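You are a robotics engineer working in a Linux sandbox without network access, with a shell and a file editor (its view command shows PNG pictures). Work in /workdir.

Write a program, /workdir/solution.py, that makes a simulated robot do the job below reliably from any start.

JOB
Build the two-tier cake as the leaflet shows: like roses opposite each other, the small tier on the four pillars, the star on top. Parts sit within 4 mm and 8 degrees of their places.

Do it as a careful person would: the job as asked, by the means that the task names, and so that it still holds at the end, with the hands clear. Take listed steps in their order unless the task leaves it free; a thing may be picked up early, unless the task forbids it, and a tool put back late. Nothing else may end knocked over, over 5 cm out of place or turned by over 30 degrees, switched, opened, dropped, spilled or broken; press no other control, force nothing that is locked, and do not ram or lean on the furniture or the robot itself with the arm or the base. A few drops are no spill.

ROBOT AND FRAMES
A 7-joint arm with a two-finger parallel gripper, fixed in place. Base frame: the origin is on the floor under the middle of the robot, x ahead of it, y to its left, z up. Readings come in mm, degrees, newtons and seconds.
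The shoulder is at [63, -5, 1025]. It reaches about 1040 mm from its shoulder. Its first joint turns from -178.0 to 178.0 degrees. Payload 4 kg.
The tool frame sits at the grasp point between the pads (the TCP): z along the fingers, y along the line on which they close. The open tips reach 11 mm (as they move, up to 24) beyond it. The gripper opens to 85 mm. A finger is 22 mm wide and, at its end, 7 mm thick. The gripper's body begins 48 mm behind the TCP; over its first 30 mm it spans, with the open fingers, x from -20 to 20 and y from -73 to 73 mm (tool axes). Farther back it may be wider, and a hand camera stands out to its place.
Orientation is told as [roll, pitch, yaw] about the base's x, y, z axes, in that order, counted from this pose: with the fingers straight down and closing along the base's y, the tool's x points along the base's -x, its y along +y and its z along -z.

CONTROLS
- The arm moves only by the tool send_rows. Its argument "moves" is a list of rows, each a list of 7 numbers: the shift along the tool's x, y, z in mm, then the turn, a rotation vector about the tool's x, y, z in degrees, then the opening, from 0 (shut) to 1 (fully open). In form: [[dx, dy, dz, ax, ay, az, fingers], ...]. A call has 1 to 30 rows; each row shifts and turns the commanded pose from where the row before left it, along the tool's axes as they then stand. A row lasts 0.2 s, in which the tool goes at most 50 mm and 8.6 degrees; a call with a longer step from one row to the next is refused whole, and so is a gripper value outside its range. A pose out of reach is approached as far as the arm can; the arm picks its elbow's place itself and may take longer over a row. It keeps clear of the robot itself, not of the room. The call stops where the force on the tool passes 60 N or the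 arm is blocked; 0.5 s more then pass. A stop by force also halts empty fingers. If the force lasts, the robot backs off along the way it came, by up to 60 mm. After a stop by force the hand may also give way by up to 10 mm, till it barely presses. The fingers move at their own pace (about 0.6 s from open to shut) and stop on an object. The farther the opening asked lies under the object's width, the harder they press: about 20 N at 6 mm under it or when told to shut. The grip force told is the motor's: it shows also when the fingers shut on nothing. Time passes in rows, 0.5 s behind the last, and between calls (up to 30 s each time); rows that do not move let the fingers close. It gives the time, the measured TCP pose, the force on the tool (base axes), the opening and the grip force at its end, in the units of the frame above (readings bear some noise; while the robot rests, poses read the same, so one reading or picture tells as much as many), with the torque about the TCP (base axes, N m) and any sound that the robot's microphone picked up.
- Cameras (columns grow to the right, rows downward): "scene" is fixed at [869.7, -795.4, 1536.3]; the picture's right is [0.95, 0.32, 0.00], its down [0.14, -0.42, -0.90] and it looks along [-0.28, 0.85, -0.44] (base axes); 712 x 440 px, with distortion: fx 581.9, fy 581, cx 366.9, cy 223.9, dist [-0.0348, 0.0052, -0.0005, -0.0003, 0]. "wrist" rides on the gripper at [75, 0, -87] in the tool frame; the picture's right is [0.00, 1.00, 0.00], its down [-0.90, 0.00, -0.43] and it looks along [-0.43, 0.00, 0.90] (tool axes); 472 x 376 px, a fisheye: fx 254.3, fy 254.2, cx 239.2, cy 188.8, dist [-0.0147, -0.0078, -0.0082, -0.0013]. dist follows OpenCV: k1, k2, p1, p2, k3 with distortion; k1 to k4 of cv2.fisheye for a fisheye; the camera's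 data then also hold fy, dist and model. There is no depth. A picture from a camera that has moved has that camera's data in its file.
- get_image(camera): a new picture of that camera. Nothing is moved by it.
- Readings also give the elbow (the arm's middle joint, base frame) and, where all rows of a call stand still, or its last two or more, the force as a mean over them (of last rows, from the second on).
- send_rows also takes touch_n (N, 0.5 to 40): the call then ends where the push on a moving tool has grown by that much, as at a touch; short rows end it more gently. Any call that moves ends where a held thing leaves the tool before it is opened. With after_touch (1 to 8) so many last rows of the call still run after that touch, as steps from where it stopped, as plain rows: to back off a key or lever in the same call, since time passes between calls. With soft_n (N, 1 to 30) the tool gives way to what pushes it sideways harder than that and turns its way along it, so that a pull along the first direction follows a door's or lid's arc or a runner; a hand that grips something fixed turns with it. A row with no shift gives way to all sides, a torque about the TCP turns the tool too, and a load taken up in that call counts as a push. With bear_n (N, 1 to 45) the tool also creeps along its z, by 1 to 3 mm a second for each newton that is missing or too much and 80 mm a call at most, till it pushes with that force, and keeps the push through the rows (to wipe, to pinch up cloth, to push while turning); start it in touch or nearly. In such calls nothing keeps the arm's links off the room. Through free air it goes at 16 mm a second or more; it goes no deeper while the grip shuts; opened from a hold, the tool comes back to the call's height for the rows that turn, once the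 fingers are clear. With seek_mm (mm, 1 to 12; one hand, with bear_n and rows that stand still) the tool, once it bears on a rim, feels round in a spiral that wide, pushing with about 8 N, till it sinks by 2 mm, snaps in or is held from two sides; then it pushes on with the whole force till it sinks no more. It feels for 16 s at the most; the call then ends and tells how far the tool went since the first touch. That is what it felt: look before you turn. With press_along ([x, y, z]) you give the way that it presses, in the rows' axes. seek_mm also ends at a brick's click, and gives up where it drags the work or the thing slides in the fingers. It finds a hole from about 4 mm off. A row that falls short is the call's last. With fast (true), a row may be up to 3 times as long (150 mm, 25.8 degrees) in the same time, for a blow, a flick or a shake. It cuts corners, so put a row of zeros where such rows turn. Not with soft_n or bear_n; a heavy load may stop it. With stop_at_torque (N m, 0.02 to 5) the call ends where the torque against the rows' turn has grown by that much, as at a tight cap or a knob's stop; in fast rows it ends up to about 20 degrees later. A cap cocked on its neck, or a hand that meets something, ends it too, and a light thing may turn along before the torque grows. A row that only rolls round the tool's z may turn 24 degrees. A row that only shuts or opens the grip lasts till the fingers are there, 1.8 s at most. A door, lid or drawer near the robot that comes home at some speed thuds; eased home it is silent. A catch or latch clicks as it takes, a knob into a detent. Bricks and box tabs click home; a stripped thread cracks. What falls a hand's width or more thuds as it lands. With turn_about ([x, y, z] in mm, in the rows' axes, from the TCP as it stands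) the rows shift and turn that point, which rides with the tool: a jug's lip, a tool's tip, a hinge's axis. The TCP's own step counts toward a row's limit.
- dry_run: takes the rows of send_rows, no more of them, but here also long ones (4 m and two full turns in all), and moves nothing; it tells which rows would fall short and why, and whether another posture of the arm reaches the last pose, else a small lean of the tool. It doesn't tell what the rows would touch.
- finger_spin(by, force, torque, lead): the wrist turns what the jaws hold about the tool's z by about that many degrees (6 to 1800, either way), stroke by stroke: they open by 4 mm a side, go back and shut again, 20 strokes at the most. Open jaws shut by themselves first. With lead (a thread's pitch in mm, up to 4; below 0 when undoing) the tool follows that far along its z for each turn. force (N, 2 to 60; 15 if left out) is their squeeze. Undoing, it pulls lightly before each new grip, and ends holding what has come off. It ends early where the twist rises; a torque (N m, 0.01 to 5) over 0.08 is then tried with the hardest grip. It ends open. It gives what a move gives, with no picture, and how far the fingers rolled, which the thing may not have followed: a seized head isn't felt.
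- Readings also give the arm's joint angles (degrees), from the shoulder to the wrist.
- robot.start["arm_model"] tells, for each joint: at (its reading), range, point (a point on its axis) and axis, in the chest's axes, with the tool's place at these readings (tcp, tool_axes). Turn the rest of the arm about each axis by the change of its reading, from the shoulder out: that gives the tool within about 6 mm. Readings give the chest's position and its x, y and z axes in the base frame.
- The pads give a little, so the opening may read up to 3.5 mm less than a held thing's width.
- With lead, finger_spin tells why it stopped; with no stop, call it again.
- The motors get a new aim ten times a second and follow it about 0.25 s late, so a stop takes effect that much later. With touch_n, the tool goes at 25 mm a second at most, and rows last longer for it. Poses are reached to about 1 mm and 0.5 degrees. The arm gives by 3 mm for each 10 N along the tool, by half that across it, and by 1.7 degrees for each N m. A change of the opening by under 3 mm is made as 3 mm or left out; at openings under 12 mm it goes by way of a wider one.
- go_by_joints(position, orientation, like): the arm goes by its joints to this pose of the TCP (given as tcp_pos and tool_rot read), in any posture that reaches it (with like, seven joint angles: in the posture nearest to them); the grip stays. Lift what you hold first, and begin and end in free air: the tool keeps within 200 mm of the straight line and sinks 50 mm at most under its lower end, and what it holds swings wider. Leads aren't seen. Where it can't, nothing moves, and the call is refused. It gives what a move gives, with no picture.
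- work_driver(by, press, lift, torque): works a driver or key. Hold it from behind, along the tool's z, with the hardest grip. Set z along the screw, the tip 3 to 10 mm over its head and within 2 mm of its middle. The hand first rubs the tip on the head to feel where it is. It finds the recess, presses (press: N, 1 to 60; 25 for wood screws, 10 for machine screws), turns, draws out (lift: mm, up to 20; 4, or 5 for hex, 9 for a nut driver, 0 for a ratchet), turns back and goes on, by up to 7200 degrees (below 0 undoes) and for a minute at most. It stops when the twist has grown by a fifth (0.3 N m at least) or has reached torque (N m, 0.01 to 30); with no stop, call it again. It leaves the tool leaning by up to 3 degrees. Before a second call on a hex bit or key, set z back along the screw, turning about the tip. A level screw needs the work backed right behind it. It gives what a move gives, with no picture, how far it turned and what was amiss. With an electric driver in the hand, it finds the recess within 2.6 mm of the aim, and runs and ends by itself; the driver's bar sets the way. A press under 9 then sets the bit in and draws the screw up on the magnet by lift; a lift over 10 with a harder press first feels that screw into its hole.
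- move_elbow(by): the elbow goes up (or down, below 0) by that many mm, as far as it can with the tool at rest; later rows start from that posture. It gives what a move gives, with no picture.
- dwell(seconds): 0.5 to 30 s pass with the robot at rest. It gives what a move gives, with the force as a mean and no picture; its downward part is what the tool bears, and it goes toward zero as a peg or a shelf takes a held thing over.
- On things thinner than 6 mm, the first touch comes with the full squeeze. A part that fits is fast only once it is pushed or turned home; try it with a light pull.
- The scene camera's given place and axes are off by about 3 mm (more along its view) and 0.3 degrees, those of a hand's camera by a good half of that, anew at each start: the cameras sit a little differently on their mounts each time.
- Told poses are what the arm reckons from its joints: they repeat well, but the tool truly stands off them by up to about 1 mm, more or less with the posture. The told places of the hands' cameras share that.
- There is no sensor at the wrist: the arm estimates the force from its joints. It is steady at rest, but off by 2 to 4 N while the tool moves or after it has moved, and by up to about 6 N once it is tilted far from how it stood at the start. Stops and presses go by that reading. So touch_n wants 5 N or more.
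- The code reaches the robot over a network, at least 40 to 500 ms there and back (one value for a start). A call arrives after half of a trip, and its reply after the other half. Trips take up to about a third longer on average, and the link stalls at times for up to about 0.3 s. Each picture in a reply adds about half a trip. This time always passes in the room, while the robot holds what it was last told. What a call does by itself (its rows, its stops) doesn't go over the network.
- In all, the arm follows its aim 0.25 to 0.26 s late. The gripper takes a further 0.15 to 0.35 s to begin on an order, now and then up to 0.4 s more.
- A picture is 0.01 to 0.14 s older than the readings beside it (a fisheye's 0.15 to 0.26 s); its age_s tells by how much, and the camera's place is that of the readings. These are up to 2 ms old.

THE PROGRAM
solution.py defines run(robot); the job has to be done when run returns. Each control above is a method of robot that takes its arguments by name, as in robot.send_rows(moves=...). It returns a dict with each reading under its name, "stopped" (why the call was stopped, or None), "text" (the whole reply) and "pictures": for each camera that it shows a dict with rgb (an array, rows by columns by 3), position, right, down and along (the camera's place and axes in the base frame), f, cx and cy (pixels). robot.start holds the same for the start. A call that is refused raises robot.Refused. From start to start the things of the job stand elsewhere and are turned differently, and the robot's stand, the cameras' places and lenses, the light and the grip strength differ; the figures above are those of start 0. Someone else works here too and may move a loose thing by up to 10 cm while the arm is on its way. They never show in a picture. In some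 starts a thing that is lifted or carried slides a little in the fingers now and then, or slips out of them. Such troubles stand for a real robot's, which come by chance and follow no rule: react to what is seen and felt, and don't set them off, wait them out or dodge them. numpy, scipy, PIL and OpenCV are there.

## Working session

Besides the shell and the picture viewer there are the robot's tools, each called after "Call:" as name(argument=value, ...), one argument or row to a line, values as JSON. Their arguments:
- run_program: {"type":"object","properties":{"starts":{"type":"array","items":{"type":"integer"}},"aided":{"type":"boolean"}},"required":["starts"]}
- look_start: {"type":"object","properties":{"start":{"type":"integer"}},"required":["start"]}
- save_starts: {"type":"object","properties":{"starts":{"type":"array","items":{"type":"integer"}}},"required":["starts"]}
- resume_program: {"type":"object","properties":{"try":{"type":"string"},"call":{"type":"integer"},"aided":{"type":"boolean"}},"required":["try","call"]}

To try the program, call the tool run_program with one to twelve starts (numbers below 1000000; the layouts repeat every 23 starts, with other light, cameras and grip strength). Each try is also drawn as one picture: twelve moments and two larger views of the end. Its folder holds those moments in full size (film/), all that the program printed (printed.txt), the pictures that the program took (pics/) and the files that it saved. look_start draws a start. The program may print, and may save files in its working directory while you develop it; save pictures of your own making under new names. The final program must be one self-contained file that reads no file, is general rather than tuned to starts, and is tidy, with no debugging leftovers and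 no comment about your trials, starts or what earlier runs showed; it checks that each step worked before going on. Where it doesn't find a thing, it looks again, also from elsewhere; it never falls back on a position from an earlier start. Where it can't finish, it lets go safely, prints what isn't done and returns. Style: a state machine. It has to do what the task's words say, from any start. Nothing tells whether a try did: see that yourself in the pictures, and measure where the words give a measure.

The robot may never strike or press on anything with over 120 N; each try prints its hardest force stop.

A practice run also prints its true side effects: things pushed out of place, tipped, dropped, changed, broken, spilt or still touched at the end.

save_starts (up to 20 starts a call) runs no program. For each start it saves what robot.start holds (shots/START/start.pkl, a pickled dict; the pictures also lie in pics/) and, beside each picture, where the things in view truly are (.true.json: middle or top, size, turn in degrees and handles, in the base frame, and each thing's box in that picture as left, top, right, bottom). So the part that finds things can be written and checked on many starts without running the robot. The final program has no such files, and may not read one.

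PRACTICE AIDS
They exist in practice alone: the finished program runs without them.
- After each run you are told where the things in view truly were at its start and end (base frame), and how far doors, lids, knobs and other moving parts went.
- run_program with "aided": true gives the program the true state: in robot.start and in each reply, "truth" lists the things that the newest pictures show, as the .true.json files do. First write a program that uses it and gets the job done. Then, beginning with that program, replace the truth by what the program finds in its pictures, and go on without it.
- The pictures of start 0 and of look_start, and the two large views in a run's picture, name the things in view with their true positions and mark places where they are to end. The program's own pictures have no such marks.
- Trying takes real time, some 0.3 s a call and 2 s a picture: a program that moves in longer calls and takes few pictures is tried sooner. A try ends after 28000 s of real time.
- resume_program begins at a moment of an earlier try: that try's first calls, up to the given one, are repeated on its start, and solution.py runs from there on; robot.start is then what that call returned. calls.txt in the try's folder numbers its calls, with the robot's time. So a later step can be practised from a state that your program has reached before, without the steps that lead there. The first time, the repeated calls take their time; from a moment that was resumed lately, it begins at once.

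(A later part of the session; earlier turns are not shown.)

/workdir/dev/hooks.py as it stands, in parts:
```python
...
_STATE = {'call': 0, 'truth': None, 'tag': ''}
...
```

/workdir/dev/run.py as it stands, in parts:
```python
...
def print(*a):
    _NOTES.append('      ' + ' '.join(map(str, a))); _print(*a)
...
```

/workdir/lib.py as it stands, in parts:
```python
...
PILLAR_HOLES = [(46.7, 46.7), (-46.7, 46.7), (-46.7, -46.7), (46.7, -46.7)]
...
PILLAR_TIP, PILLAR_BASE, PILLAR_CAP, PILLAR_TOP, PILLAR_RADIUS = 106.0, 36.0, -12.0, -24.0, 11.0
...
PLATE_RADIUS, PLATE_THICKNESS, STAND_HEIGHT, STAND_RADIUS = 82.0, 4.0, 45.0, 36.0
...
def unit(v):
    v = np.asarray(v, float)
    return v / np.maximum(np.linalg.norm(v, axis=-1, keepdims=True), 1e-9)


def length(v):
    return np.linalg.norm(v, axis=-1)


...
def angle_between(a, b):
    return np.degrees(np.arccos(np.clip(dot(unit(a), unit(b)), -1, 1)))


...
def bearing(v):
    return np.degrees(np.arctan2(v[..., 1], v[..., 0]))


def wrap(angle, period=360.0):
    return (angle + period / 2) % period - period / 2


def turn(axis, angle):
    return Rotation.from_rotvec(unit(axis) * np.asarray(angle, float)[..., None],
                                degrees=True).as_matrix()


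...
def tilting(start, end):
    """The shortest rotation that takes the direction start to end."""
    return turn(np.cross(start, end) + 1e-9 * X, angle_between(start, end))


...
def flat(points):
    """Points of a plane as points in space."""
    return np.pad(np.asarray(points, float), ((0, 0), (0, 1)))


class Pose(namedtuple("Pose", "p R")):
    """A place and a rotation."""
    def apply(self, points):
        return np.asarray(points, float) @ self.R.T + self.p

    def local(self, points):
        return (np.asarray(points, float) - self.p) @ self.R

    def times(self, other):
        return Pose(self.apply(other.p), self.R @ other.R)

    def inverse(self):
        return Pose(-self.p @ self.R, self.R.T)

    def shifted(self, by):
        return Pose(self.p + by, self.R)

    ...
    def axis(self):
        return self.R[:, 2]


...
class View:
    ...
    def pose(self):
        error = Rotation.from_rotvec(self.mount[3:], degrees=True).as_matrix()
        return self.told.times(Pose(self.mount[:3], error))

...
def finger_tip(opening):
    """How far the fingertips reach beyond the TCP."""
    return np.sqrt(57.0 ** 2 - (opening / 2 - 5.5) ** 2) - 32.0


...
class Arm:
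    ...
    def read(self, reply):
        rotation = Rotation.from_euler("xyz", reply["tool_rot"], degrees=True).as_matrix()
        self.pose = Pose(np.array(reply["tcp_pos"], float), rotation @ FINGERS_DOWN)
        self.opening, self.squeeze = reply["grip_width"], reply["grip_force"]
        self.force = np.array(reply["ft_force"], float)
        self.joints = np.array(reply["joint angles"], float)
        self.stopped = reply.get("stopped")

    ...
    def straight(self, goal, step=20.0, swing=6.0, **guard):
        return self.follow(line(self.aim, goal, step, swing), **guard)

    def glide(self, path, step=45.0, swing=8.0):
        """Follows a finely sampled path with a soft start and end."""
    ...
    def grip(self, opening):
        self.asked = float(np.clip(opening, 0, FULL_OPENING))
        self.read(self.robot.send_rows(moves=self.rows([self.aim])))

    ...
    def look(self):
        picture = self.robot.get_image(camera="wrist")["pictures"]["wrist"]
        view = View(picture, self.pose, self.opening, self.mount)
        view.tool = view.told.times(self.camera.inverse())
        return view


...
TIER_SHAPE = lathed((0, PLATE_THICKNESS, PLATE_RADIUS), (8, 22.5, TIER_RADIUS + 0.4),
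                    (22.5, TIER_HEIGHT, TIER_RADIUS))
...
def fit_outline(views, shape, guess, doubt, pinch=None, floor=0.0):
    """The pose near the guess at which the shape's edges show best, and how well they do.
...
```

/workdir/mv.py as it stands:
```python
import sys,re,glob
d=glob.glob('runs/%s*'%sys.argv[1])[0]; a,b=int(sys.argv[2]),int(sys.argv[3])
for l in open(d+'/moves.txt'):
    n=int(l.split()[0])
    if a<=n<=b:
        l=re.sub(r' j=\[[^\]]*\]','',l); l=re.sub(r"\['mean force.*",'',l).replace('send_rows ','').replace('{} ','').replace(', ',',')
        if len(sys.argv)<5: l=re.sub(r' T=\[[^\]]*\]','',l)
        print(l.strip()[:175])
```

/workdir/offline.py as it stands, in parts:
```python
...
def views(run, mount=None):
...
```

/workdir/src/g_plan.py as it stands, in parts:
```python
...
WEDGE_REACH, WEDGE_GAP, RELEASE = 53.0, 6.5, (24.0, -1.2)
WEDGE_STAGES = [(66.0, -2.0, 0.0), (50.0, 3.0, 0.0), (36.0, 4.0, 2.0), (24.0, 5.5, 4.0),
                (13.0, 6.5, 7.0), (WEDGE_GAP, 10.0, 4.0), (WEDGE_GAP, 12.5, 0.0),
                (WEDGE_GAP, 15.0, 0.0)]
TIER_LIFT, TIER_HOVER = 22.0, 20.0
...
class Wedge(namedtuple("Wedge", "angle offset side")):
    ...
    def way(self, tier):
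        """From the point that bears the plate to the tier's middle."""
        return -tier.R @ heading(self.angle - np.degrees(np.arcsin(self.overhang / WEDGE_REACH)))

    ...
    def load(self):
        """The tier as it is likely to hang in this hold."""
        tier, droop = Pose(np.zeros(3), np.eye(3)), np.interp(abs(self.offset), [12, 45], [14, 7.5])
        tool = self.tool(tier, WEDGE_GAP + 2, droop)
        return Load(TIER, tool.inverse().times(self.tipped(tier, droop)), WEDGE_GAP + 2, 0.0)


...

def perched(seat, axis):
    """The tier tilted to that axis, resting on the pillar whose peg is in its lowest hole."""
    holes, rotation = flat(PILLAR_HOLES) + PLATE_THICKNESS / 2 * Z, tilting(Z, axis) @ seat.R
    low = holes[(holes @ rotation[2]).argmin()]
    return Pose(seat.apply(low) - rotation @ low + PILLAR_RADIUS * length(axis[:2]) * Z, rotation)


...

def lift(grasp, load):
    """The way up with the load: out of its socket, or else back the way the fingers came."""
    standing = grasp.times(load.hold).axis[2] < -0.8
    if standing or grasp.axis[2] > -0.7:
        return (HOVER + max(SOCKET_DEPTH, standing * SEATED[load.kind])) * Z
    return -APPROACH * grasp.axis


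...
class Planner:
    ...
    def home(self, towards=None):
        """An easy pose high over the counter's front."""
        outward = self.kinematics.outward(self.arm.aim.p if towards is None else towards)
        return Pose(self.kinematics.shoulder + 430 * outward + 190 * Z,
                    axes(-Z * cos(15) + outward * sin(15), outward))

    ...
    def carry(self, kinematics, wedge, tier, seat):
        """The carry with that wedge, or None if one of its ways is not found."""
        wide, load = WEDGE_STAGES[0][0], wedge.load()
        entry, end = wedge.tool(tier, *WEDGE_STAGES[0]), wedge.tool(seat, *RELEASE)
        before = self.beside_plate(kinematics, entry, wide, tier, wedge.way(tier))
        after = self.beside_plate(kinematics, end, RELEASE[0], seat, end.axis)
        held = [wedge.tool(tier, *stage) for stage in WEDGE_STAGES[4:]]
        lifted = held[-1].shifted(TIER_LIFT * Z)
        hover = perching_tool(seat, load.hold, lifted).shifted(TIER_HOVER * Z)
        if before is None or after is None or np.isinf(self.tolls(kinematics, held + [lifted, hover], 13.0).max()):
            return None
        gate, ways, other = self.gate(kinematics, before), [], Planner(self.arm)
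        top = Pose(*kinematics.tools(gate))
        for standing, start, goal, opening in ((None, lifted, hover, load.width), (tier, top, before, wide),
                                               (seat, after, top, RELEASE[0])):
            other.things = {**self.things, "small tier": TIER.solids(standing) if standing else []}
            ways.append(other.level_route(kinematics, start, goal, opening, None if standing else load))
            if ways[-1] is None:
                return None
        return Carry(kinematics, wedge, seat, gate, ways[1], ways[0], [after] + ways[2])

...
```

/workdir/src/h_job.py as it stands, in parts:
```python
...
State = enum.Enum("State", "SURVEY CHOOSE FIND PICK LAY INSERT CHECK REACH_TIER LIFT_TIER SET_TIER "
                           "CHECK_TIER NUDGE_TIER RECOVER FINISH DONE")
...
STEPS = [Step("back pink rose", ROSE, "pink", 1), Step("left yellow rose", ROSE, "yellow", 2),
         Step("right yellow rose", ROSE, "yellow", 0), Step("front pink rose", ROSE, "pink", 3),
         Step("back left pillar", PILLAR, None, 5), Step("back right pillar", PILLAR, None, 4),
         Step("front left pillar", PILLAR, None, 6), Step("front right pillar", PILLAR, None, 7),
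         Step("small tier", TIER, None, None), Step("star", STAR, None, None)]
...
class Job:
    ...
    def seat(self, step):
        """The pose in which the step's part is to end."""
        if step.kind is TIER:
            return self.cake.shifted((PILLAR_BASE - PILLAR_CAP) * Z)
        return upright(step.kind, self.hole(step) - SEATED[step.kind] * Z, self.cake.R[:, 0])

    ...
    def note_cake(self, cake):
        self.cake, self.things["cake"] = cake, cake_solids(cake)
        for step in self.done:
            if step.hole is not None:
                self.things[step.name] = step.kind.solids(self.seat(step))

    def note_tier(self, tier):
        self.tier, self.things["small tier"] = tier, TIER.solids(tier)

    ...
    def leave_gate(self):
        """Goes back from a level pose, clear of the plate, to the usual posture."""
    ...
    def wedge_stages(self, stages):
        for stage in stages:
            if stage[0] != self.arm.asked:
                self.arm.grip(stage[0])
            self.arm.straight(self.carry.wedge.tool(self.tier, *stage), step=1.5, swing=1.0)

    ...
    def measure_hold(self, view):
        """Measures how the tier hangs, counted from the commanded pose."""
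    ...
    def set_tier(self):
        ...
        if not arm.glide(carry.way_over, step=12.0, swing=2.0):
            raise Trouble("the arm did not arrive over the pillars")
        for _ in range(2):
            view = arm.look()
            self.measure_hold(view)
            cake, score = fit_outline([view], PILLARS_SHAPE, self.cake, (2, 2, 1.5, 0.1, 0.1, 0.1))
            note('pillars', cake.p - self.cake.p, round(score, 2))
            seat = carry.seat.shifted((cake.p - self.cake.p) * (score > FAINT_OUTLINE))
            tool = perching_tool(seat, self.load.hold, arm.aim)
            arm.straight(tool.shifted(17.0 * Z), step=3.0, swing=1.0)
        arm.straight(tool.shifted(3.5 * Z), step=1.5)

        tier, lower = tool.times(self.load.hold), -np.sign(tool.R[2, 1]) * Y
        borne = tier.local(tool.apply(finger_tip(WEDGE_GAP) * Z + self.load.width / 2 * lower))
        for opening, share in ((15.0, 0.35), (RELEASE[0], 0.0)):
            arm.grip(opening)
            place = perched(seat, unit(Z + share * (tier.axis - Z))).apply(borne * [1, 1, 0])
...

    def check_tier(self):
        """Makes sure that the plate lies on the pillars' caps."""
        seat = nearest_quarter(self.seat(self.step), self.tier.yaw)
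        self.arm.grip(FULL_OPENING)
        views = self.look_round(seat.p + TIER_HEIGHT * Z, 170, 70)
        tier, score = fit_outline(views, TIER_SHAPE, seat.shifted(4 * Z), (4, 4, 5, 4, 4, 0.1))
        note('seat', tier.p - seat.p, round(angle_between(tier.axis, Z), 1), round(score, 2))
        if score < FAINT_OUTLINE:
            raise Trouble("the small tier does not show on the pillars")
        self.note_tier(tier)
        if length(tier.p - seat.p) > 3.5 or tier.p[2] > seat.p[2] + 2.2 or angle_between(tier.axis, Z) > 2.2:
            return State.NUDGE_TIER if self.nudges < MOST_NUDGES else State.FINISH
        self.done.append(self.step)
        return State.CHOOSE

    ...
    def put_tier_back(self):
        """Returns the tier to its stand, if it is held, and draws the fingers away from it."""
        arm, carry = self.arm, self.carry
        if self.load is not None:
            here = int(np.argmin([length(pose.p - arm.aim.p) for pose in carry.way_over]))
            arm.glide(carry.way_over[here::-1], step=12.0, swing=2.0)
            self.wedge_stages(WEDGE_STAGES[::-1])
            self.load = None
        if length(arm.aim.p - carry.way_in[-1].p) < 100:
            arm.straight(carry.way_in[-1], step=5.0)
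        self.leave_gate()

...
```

```bash
cd /workdir && for d in runs/0{17,19,20,21,22,23,24,25,26,31,32}*; do echo "== $d"; sed -E "s/ F \[[^]]*\] \[[^]]*\] None//; s/\[\(\[[^]]*\], [-0-9.]*, ([0-9]*)\)\]/tilt \1/; s/ \[[^]]*\]//; s/ Fz \S* None//" $d/printed.txt | cut -c1-60 | tr '\n' '|' | cut -c1-900; echo; done; for s in 13 16 0 3; do grep -o "w=2[0-9.]* g=[1-9][0-9]\.[0-9]" runs/042_start$s/moves.txt | awk -F'g=' '{s+=$2;n++} END{print s/n}'; done
```

```text
== runs/017_start0
in w 41.7 g 0.0 tilt 0|32 w 32.0 g 0.9 tilt 2|22 w 22.2 g 1.0 tilt 4|13 w 13.7 g 1.0 tilt 6|4.5 w 4.7 g 3.3 tilt 8|

== runs/019_start0
in w 13.3 g 0.8 tilt 6|4.6 w 3.9 g 17.6 tilt 9|up w 3.5 g 16.8 tilt 8|up w 3.5 g 16.8 tilt 4|up w 3.5 g 16.9 tilt 1|up w 3.5 g 17.2 tilt 2|rest w 3.5 g 16.7 tilt 2|

== runs/020_start0
in w 13.3 g 0.8 tilt 6|7 w 7.0 g 0.7 tilt 8|up w 7.0 g 0.3 tilt 11|up w 8.2 g 2.3 tilt 14|up w 8.6 g 5.0 tilt 17|up w 9.8 g 7.0 tilt 20|up w 10.9 g 10.6 tilt 24|up w 11.7 g 12.1 tilt 26|rest w 11.7 g 12.1 tilt 26|

== runs/021_start0
in w 41.7 g 0.0 tilt 0|13 w 13.7 g 0.8 tilt 6|in w 13.7 g 0.4 tilt 7|6 w 5.5 g 1.0 tilt 8|up w 5.9 g 1.5 tilt 12|up w 7.4 g 3.3 tilt 15|up w 9.0 g 7.8 tilt 19|up w 10.1 g 9.8 tilt 22|up w 10.5 g 12.2 tilt 24|up w 10.5 g 12.4 tilt 24|rest w 10.5 g 12.0 tilt 24|

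== runs/022_start0
3 w 7.0 g 14.7 tilt 15|rest w 7.0 g 14.7 tilt 15|

== runs/023_start0
3 w 7.0 g 14.7 tilt 15|0 w 7.0 g 14.1 tilt 15|rest w 7.0 g 14.1 tilt 15|rest w 7.0 g 14.7 tilt 15|

== runs/024_start0
0 w 5.9 g 18.9 tilt 11|rest w 5.5 g 19.1 tilt 11|rest w 5.5 g 18.9 tilt 11|

== runs/025_start0
in w 65.5 g 0.0 tilt 0|50 w 49.9 g 0.6 tilt 2|38 w 38.2 g 1.4 tilt 5|26 w 26.9 g 0.6 tilt 7|16 w 16.4 g 0.5 tilt 10|11.5 w 11.7 g 0.7 tilt 10|up w 11.7 g 0.4 tilt 14|up w 11.7 g 1.0 tilt 17|up w 12.1 g 1.0 tilt 21|7 w 10.9 g 10.4 tilt 22|2.5 w 4.3 g 14.5 tilt 3|up w 4.3 g 15.3 tilt 3|rest w 4.3 g 14.4 tilt 3|

== runs/026_start0
in w 65.5 g 0.0 tilt 0|50 w 49.9 g 0.0 tilt 2|36 w 36.3 g 0.7 tilt 3|24 w 25.0 g 0.8 tilt 4|13 w 13.3 g 0.8 tilt 6|6.5 w 6.6 g 0.8 tilt 7|arc w 6.6 g 0.9 tilt 8|arc w 8.6 g 7.4 tilt 11|arc w 9.4 g 8.2 tilt 11|up w 9.4 g 8.8 tilt 11|rest w 9.4 g 9.2 tilt 11|

== runs/031_start0
True True|(13.0, 6.5, 7.0) w 13.3 g 0.8 tilt 5|(6.5, 10.0, 4.0) w 6.6 g 0.7 tilt 8|(6.5, 12.5, 0.0) w 8.6 g 5.2 tilt 10|(6.5, 15.0, 0.0) w 9.0 g 6.6 tilt 13|up w 9.8 g 10.0 tilt 16|model|True|hover w 9.8 g 10.2 tilt 16|model|10 w 9.8 g 10.4 tilt 16|5 w 9.8 g 9.9 tilt 15|0 w 9.0 g 6.8 tilt 13|(6.5, 8.0, 0.0) w 7.0 g 2.7 tilt 7|(14.0, 4.0, 0.0) w 12.5 g 0.1 tilt 6|(24.0, -1.2, 0.0) w 25.7 g 0.1 tilt 5|out w 24.6 g 0.0 tilt 0|

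== runs/032_start0
True True|(13.0, 6.5, 7.0) w 13.3 g 1.1 tilt 6|(6.5, 10.0, 4.0) w 6.6 g 0.9 tilt 8|(6.5, 12.5, 0.0) w 6.2 g 10.5 tilt 8|(6.5, 15.0, 0.0) w 6.2 g 10.6 tilt 8|up w 6.2 g 11.1 tilt 7|model|True|hover w 6.2 g 10.9 tilt 7|model|10 w 6.2 g 11.0 tilt 7|5 w 6.2 g 10.4 tilt 7|0 w 6.2 g 10.8 tilt 7|(6.5, 8.0, 0.0) w 5.1 g 9.1 tilt 3|(14.0, 4.0, 0.0) w 14.4 g 0.7 tilt 7|(24.0, -1.2, 0.0) w 24.6 g 0.1 tilt 7|out w 24.6 g 0.0 tilt 7|

34.9032
32.4891
19.2674
26.2954
```

```bash
cd /workdir && for s in 13 16 0 3; do python3 - <<EOF
import re
N=open('runs/042_start$s/notes.txt').read(); M={int(l.split()[0]):l for l in open('runs/042_start$s/moves.txt')}
ev=[(m.group(1),int(m.group(2))) for m in re.finditer(r'/(\w+) c(\d+)',N)]
out=[]
for (a,c),(b,c2) in zip(ev,ev[1:]):
    if a=='pick' and b in('lay','insert'): out.append(' '.join('%s/%s'%(re.search(r' w=(\S+)',M[k]).group(1),re.search(r' g=(\S+)',M[k]).group(1)) for k in (c2-2,c2-1,c2)))
print($s,' | '.join(out[:3]+out[-3:]))
EOF
done
```

```text
13 5.2/36.5 5.2/36.6 5.2/36.3 | 26.0/37.8 26.0/37.3 26.0/37.6 | 5.2/36.5 5.2/36.5 5.2/36.8 | 21.6/30.4 21.6/30.6 21.6/30.8 | 21.6/30.1 21.6/30.8 21.6/30.5 | 6.0/37.8 6.0/37.7 6.0/38.2
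16 26.0/21.2 26.0/35.4 26.0/35.1 | 25.5/24.7 25.5/35.2 25.5/35.2 | 25.3/21.2 25.3/34.6 25.3/35.8 | 21.1/21.4 22.0/34.2 22.0/34.3 | 21.6/21.4 22.0/34.7 22.0/34.8 | 5.9/34.5 5.9/35.4 5.9/35.1
0 25.7/19.4 25.7/19.2 25.7/19.4 | 26.1/19.0 26.1/20.1 26.1/18.9 | 16.8/10.5 16.8/20.1 16.4/19.8 | 21.1/19.9 21.1/19.6 21.4/19.3 | 21.1/19.0 21.1/18.6 21.1/19.9 | 5.9/19.6 5.9/19.3 5.9/19.1
3 19.2/17.3 19.2/29.1 18.8/29.2 | 25.2/17.4 25.2/28.1 25.2/27.9 | 25.2/16.6 25.2/28.2 25.2/28.1 | 21.2/17.2 21.2/28.4 21.2/28.2 | 21.2/16.9 21.2/28.1 21.2/28.5 | 6.0/28.4 6.0/27.3 6.0/27.7
```

```bash
cd /workdir && python3 - <<'EOF'
def sub(s,a,b):
    assert s.count(a)==1,(s.count(a),a)
    return s.replace(a,b)
p='src/g_plan.py'; s=open(p).read()
a=s.index('def perched('); b=s.index('def lift(grasp')
s=s[:a]+'''# What the plate can rest on: the middles of round tops in the tier's frame, and their radius.
ON_PILLARS = (flat(PILLAR_HOLES) + PLATE_THICKNESS / 2 * Z, PILLAR_RADIUS)
ON_STAND = (np.zeros((1, 3)), STAND_RADIUS)


def perched(seat, rests, axis):
    """The tier tilted to that axis, bearing on the rest under its lowest side."""
    (middles, radius), rotation = rests, tilting(Z, axis) @ seat.R
    low = middles[(middles @ rotation[2]).argmin()]
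    return Pose(seat.apply(low) - rotation @ low + radius * length(axis[:2]) * Z, rotation)


def perching_tool(seat, rests, hold, tool):
    """The tool pose, turned from the given one only about z, that perches the held tier."""
    tier = tool.times(hold)
    yaw = seat.yaw - bearing(tilting(tier.axis, Z) @ tier.R[:, 0])
    return perched(seat, rests, turn(Z, yaw) @ tier.axis).times(hold.inverse())


'''+s[b:]
s=sub(s,'perching_tool(seat, load.hold, lifted)','perching_tool(seat, ON_PILLARS, load.hold, lifted)')
open(p,'w').write(s)
p='src/h_job.py'; s=open(p).read()
a=s.index('            tool = perching_tool(seat, self.load.hold, arm.aim)'); b=s.index('    def check_tier(self):')
s=s[:a]+'''            tool = perching_tool(seat, ON_PILLARS, self.load.hold, arm.aim)
            arm.straight(tool.shifted(17.0 * Z), step=3.0, swing=1.0)
        self.set_down(seat, ON_PILLARS)
        way_out = carry.way_out[0].p - carry.wedge.tool(carry.seat, *RELEASE).p
        arm.straight(arm.aim.shifted(way_out), step=5.0)
        self.leave_gate()
        return State.CHECK_TIER

    def set_down(self, seat, rests):
        """Perches the plate's far side, then lowers its near side on the opened lower finger."""
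        arm = self.arm
        tool = perching_tool(seat, rests, self.load.hold, arm.aim)
        arm.straight(tool.shifted(3.5 * Z), step=1.5, swing=1.0)
        tier, lower = tool.times(self.load.hold), -np.sign(tool.R[2, 1]) * Y
        borne = tier.local(tool.apply(finger_tip(WEDGE_GAP) * Z + self.load.width / 2 * lower))
        for opening, share in ((15.0, 0.35), (RELEASE[0], 0.0)):
            arm.grip(opening)
            place = perched(seat, rests, unit(Z + share * (tier.axis - Z))).apply(borne * [1, 1, 0])
            fingertip = finger_tip(opening) * Z + opening / 2 * lower
            arm.straight(Pose(place - tool.R @ fingertip, tool.R), step=1.5)
        self.load = None
        self.note_tier(seat)
        arm.straight(arm.aim.shifted(-2.5 * Z))

'''+s[b:]
a=s.index('        if self.load is not None:\n            here ='); b=s.index('        if length(arm.aim.p - carry.way_in[-1].p) < 100:')
s=s[:a]+'''        if self.load is not None:
            here = int(np.argmin([length(pose.p - arm.aim.p) for pose in carry.way_over]))
            if here > 2:
                arm.glide(carry.way_over[here::-1], step=12.0, swing=2.0)
            self.set_down(self.tier, ON_STAND)
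'''+s[b:]
open(p,'w').write(s)
EOF
cat > dev/x4.py <<'EOF'
_choose=Job.choose
def _c(self):
    if not self.done:
        self.done=STEPS[:8]; self.note_cake(self.cake)
    return _choose(self)
Job.choose=_c
BASE=WEDGE_STAGES[1:5]
VARIANTS={'A':WEDGE_STAGES[5:],
 'B':[(9.5,11.,2.),(9.5,14.,0.),(9.5,16.,0.),(6.5,16.,0.)],
 'C':[(13.,10.,3.),(13.,14.,0.),(6.5,14.,0.)],
 'D':[(13.,10.,3.),(13.,14.,0.),(8.,14.,0.)],
 'E':[(8.,10.,3.),(8.,13.,0.),(8.,16.,0.)]}
ORDER='EDCBA'*3
def _lift(self):
    arm,wedge=self.arm,self.carry.wedge
    print(wedge); home=self.tier
    for name in ORDER:
        seen,score=fit_outline([arm.look()],TIER_SHAPE,self.tier,(3,3,1.5,.3,.3,.1))
        t=[t for t in _STATE['truth']['things'] if 'small' in t['name']][0] if isinstance(_STATE['truth'],dict) else [t for t in _STATE['truth'] if 'small' in t['name']][0]
        self.tier=Pose(seen.p,turn(Z,home.yaw+wrap(t['yaw']-home.yaw,90.)))
        off=self.tier.p-home.p
        arm.straight(wedge.tool(self.tier,*WEDGE_STAGES[0]).shifted(-1.5*wedge.way(self.tier)),step=4.,touch_n=8)
        self.load=wedge.load(); self.wedge_stages(BASE); out=[]
        for st in VARIANTS[name]:
            self.wedge_stages([st]); out.append('%s/%s'%(arm.opening,arm.squeeze))
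        arm.straight(arm.aim.shifted(TIER_LIFT*Z),step=4.); out.append('up %s/%s'%(arm.opening,arm.squeeze))
        self.measure_hold(arm.look())
        tier=arm.aim.times(self.load.hold); lower=-np.sign(arm.aim.R[2,1])*Y
        reach=min(length(tier.local(arm.aim.apply(finger_tip(7)*Z+4*lower+x*X))[:2]) for x in np.linspace(-11,11,12))
        arm.straight(arm.aim.shifted(40*Z),step=10.); arm.straight(arm.aim.shifted(-40*Z),step=10.); out.append('%s/%s'%(arm.opening,arm.squeeze))
        print(name,off[:2],' '.join(out[-5:]),'tilt %.0f reach %.0f'%(angle_between(tier.axis,Z),reach))
        self.set_down(home,ON_STAND)
        arm.straight(self.carry.way_in[-1],step=5.); arm.grip(WEDGE_STAGES[0][0])
    return State.DONE
Job.lift_tier=_lift
EOF
./mk.sh dev/hooks.py dev/x4.py dev/run.py
```

```text
(no output)
```

Call:
run_program(
  starts=[13,0,16],
  aided=true,
)

```text
start 13: the program ran to its end; ended at 779 s after 479 calls; force stops 11, the hardest at 96 N; side effects: none; picture: runs/043_start13/film.png
truly, at the start (base frame, mm): large cake tier middle [383.0, 329.0, 891.0], turned 142.0 degrees; small cake tier middle [185.0, 503.0, 921.0], turned -45.0 degrees; cake pillar middle [488.0, 201.0, 920.0], turned -45.0 degrees; pink sugar rose middle [634.0, 249.0, 863.0], turned 108.0 degrees; cake pillar middle [525.0, 164.0, 920.0], turned -45.0 degrees; pink sugar rose middle [549.0, 205.0, 863.0], turned -109.0 degrees; cake pillar middle [611.0, 80.0, 920.0], turned -45.0 degrees; yellow sugar rose middle [459.0, 85.0, 863.0], turned -146.0 degrees; cake pillar middle [646.0, 42.0, 920.0], turned -45.0 degrees; yellow sugar rose middle [588.0, 16.0, 880.0], turned -45.0 degrees; star topper middle [567.0, 120.0, 904.0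], turned -45.0 degrees
truly, at the end (base frame, mm): large cake tier middle [396.0, 338.0, 891.0], turned 142.0 degrees; small cake tier middle [214.0, 595.0, 903.0], turned -40.0 degrees; cake pillar middle [488.0, 201.0, 920.0], turned -45.0 degrees; pink sugar rose middle [634.0, 249.0, 863.0], turned 108.0 degrees; cake pillar middle [525.0, 164.0, 920.0], turned -45.0 degrees; pink sugar rose middle [549.0, 205.0, 863.0], turned -109.0 degrees; cake pillar middle [611.0, 80.0, 920.0], turned -45.0 degrees; yellow sugar rose middle [459.0, 85.0, 863.0], turned -146.0 degrees; cake pillar middle [646.0, 42.0, 920.0], turned -45.0 degrees; yellow sugar rose middle [588.0, 16.0, 880.0], turned -45.0 degrees; star topper middle [567.0, 120.0, 904.0], turned -45.0 degrees
anged by as much as was aske [] [-2.0, 1.5, -2.5]
D [-0.4 10.6] 13.3/0.1 13.3/0.0 8.1/0.1 up 8.1/0.2 8.1/0.0 tilt 13 reach 54
   call 186 stopped in row 6: the arm was blocked (hand on something outside); the [] [-0.3, -0.2, -13.9]
   call 188 stopped in row 14: the force on the tool passed its limit at 65 N (the [] [-0.5, 0.6, -14.5]
   call 190 stopped in row 10: the force on the tool passed its limit at 95 N (the [] [-2.3, 1.3, 1.0]
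C [-2.7  0.5] 17.7/16.1 14.8/6.6 17.9/0.0 up 6.0/0.0 6.0/0.0 tilt 10 reach 57
   call 213 stopped in row 1: the arm was blocked (hand on something outside); the [] [-1.9, 4.9, -13.4]
   call 215 stopped in row 9: the force on the tool passed its limit at 96 N (the  [] [-1.1, 1.5, 4.2]
   call 216 stopped in row 13: the force on the tool passed its limit at 85 N (the [] [-1.0, 0.3, -2.0]
   call 218 stopped in row 13: the force on the tool passed its limit at 75 N (the [] [-2.4, 1.9, 0.6]
B [-3.6 -0.2] 28.3/0.1 25.2/0.1 14.0/0.2 up 6.5/0.1 6.5/0.1 tilt 19 reach 61
   call 242 stopped in row 3: the force on the tool passed its limit at 64 N (the  [] [1.2, -0.6, -9.2]
   call 243 stopped in row 13: the force on the tool passed its limit at 94 N (the [] [-4.2, 2.1, -4.1]
   call 244 stopped in row 14: the force on the tool passed its limit at 74 N (the [] [-0.7, 0.3, -0.3]
A [-1.6  0. ] 11.7/2.8 15.6/0.3 14.3/2.5 up 5.7/0.0 5.7/0.0 tilt 20 reach 62
   call 266 stopped in row 6: the arm was blocked (hand on something outside); the [] [-1.8, 3.1, -12.1]
   call 269 stopped in row 9: the force on the tool passed its limit at 70 N (the  [] [-0.5, -0.5, -4.9]
   call 270 stopped in row 15: the force on the tool passed its limit at 90 N (the [] [0.4, 0.5, -3.4]
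E [-4.2  0.1] 12.5/17.6 16.9/2.2 26.0/0.1 up 8.3/0.0 8.3/0.2 tilt 15 reach 55
   call 284 stopped in row 12: the force on the tool changed by as much as was ask [] [-2.6, 1.4, -2.4]
   call 291 stopped in row 1: the arm was blocked (hand on something outside); the [] [-2.6, -2.1, -7.6]
   call 294 stopped in row 16: the arm was blocked (hand on something outside); th [] [-3.5, -2.4, 2.4]
small tier: the small tier does not hang in the fingers as it should
small tier: the small tier is not in sight
small tier: the small tier is not in sight
small tier: the small tier is not in sight
small tier: the small tier is not in sight
small tier: the small tier is not in sight
small tier: the small tier is not in sight
small tier: the small tier is not in sight
Not done: small tier, star

start 0: the program ran to its end; ended at 311 s after 298 calls; force stops 0; side effects: tc upper on the floor; tc upper broken; picture: runs/043_start0/film.png
truly, at the start (base frame, mm): large cake tier middle [472.0, 375.0, 891.0], turned -41.0 degrees; small cake tier middle [256.0, 503.0, 921.0], turned -45.0 degrees; cake pillar middle [559.0, 201.0, 920.0], turned -45.0 degrees; pink sugar rose middle [568.0, 54.0, 863.0], turned -121.0 degrees; cake pillar middle [595.0, 164.0, 920.0], turned -45.0 degrees; pink sugar rose middle [688.0, 231.0, 863.0], turned -135.0 degrees; cake pillar middle [682.0, 80.0, 920.0], turned -45.0 degrees; yellow sugar rose middle [714.0, 163.0, 863.0], turned 116.0 degrees; cake pillar middle [717.0, 42.0, 920.0], turned -45.0 degrees; yellow sugar rose middle [659.0, 16.0, 880.0], turned -45.0 degrees; star topper middle [638.0, 120.0, 904.0], turned -45.0 degrees
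truly, at the end (base frame, mm): large cake tier middle [472.0, 376.0, 891.0], turned -41.0 degrees; cake pillar middle [559.0, 201.0, 920.0], turned -45.0 degrees; pink sugar rose middle [568.0, 54.0, 863.0], turned -121.0 degrees; cake pillar middle [595.0, 164.0, 920.0], turned -45.0 degrees; pink sugar rose middle [688.0, 231.0, 863.0], turned -135.0 degrees; cake pillar middle [682.0, 80.0, 920.0], turned -45.0 degrees; yellow sugar rose middle [714.0, 163.0, 863.0], turned 116.0 degrees; cake pillar middle [717.0, 42.0, 920.0], turned -45.0 degrees; yellow sugar rose middle [659.0, 16.0, 880.0], turned -45.0 degrees; star topper middle [638.0, 120.0, 904.0], turned -45.0 degrees
Wedge(angle=np.float64(261.0), offset=-3, side=1)
E [ 2.3 -1.9] 7.4/0.6 9.0/3.4 9.8/4.0 up 11.3/9.8 11.3/9.6 tilt 20 reach 56
   call 80 stopped in row 1: the held thing left the tool; the commanded pose is  [] [-4.3, -1.9, -2.3]
small tier: the small tier does not hang in the fingers as it should
   call 105  ['heard: thud'] [-0.4, -0.9, 0.2]
   call 107  ['heard: thud'] [-1.1, -0.8, 1.9]
small tier: the small tier is not in sight
small tier: the small tier is not in sight
small tier: the small tier is not in sight
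small tier: the small tier is not in sight
small tier: the small tier is not in sight
small tier: the small tier is not in sight
small tier: the small tier is not in sight
small tier: the small tier is not in sight
Not done: small tier, star

start 16: the program ran to its end; ended at 377 s after 322 calls; force stops 0; side effects: none; picture: runs/043_start16/film.png
truly, at the start (base frame, mm): large cake tier middle [447.0, 332.0, 891.0], turned -42.0 degrees; small cake tier middle [221.0, 468.0, 921.0], turned -45.0 degrees; cake pillar middle [523.0, 165.0, 920.0], turned -45.0 degrees; pink sugar rose middle [569.0, -29.0, 863.0], turned -85.0 degrees; cake pillar middle [560.0, 129.0, 920.0], turned -45.0 degrees; pink sugar rose middle [812.0, 108.0, 863.0], turned -3.0 degrees; cake pillar middle [646.0, 45.0, 920.0], turned -45.0 degrees; yellow sugar rose middle [611.0, 134.0, 863.0], turned 32.0 degrees; cake pillar middle [682.0, 7.0, 920.0], turned -45.0 degrees; star topper middle [602.0, 84.0, 904.0], turned -45.0 degrees; fountain auger middle [698.0, -80.0, 928.0], turned -45.0 degrees
truly, at the end (base frame, mm): large cake tier middle [447.0, 332.0, 891.0], turned -42.0 degrees; small cake tier middle [298.0, 565.0, 898.0], turned -55.0 degrees; cake pillar middle [523.0, 165.0, 920.0], turned -45.0 degrees; pink sugar rose middle [569.0, -29.0, 863.0], turned -85.0 degrees; cake pillar middle [560.0, 129.0, 920.0], turned -45.0 degrees; pink sugar rose middle [812.0, 108.0, 863.0], turned -3.0 degrees; cake pillar middle [646.0, 45.0, 920.0], turned -45.0 degrees; yellow sugar rose middle [611.0, 134.0, 863.0], turned 32.0 degrees; cake pillar middle [682.0, 7.0, 920.0], turned -45.0 degrees; yellow sugar rose middle [663.0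, 198.0, 859.0], turned -119.0 degrees; star topper middle [602.0, 84.0, 904.0], turned -45.0 degrees
Wedge(angle=np.float64(237.0), offset=45, side=-1)
E [-0.4 -1.2] 8.4/0.8 8.8/2.8 9.7/4.5 up 10.3/10.0 10.3/10.3 tilt 12 reach 57
D [-0.6  1.5] 13.6/0.3 13.6/0.0 9.7/8.0 up 9.7/8.6 9.9/8.3 tilt 7 reach 58
small tier: the small tier does not hang in the fingers as it should
small tier: the small tier is not in sight
small tier: the small tier is not in sight
small tier: the small tier is not in sight
small tier: the small tier is not in sight
small tier: the small tier is not in sight
small tier: the small tier is not in sight
small tier: the small tier is not in sight
small tier: the small tier is not in sight
Not done: small tier, star
```

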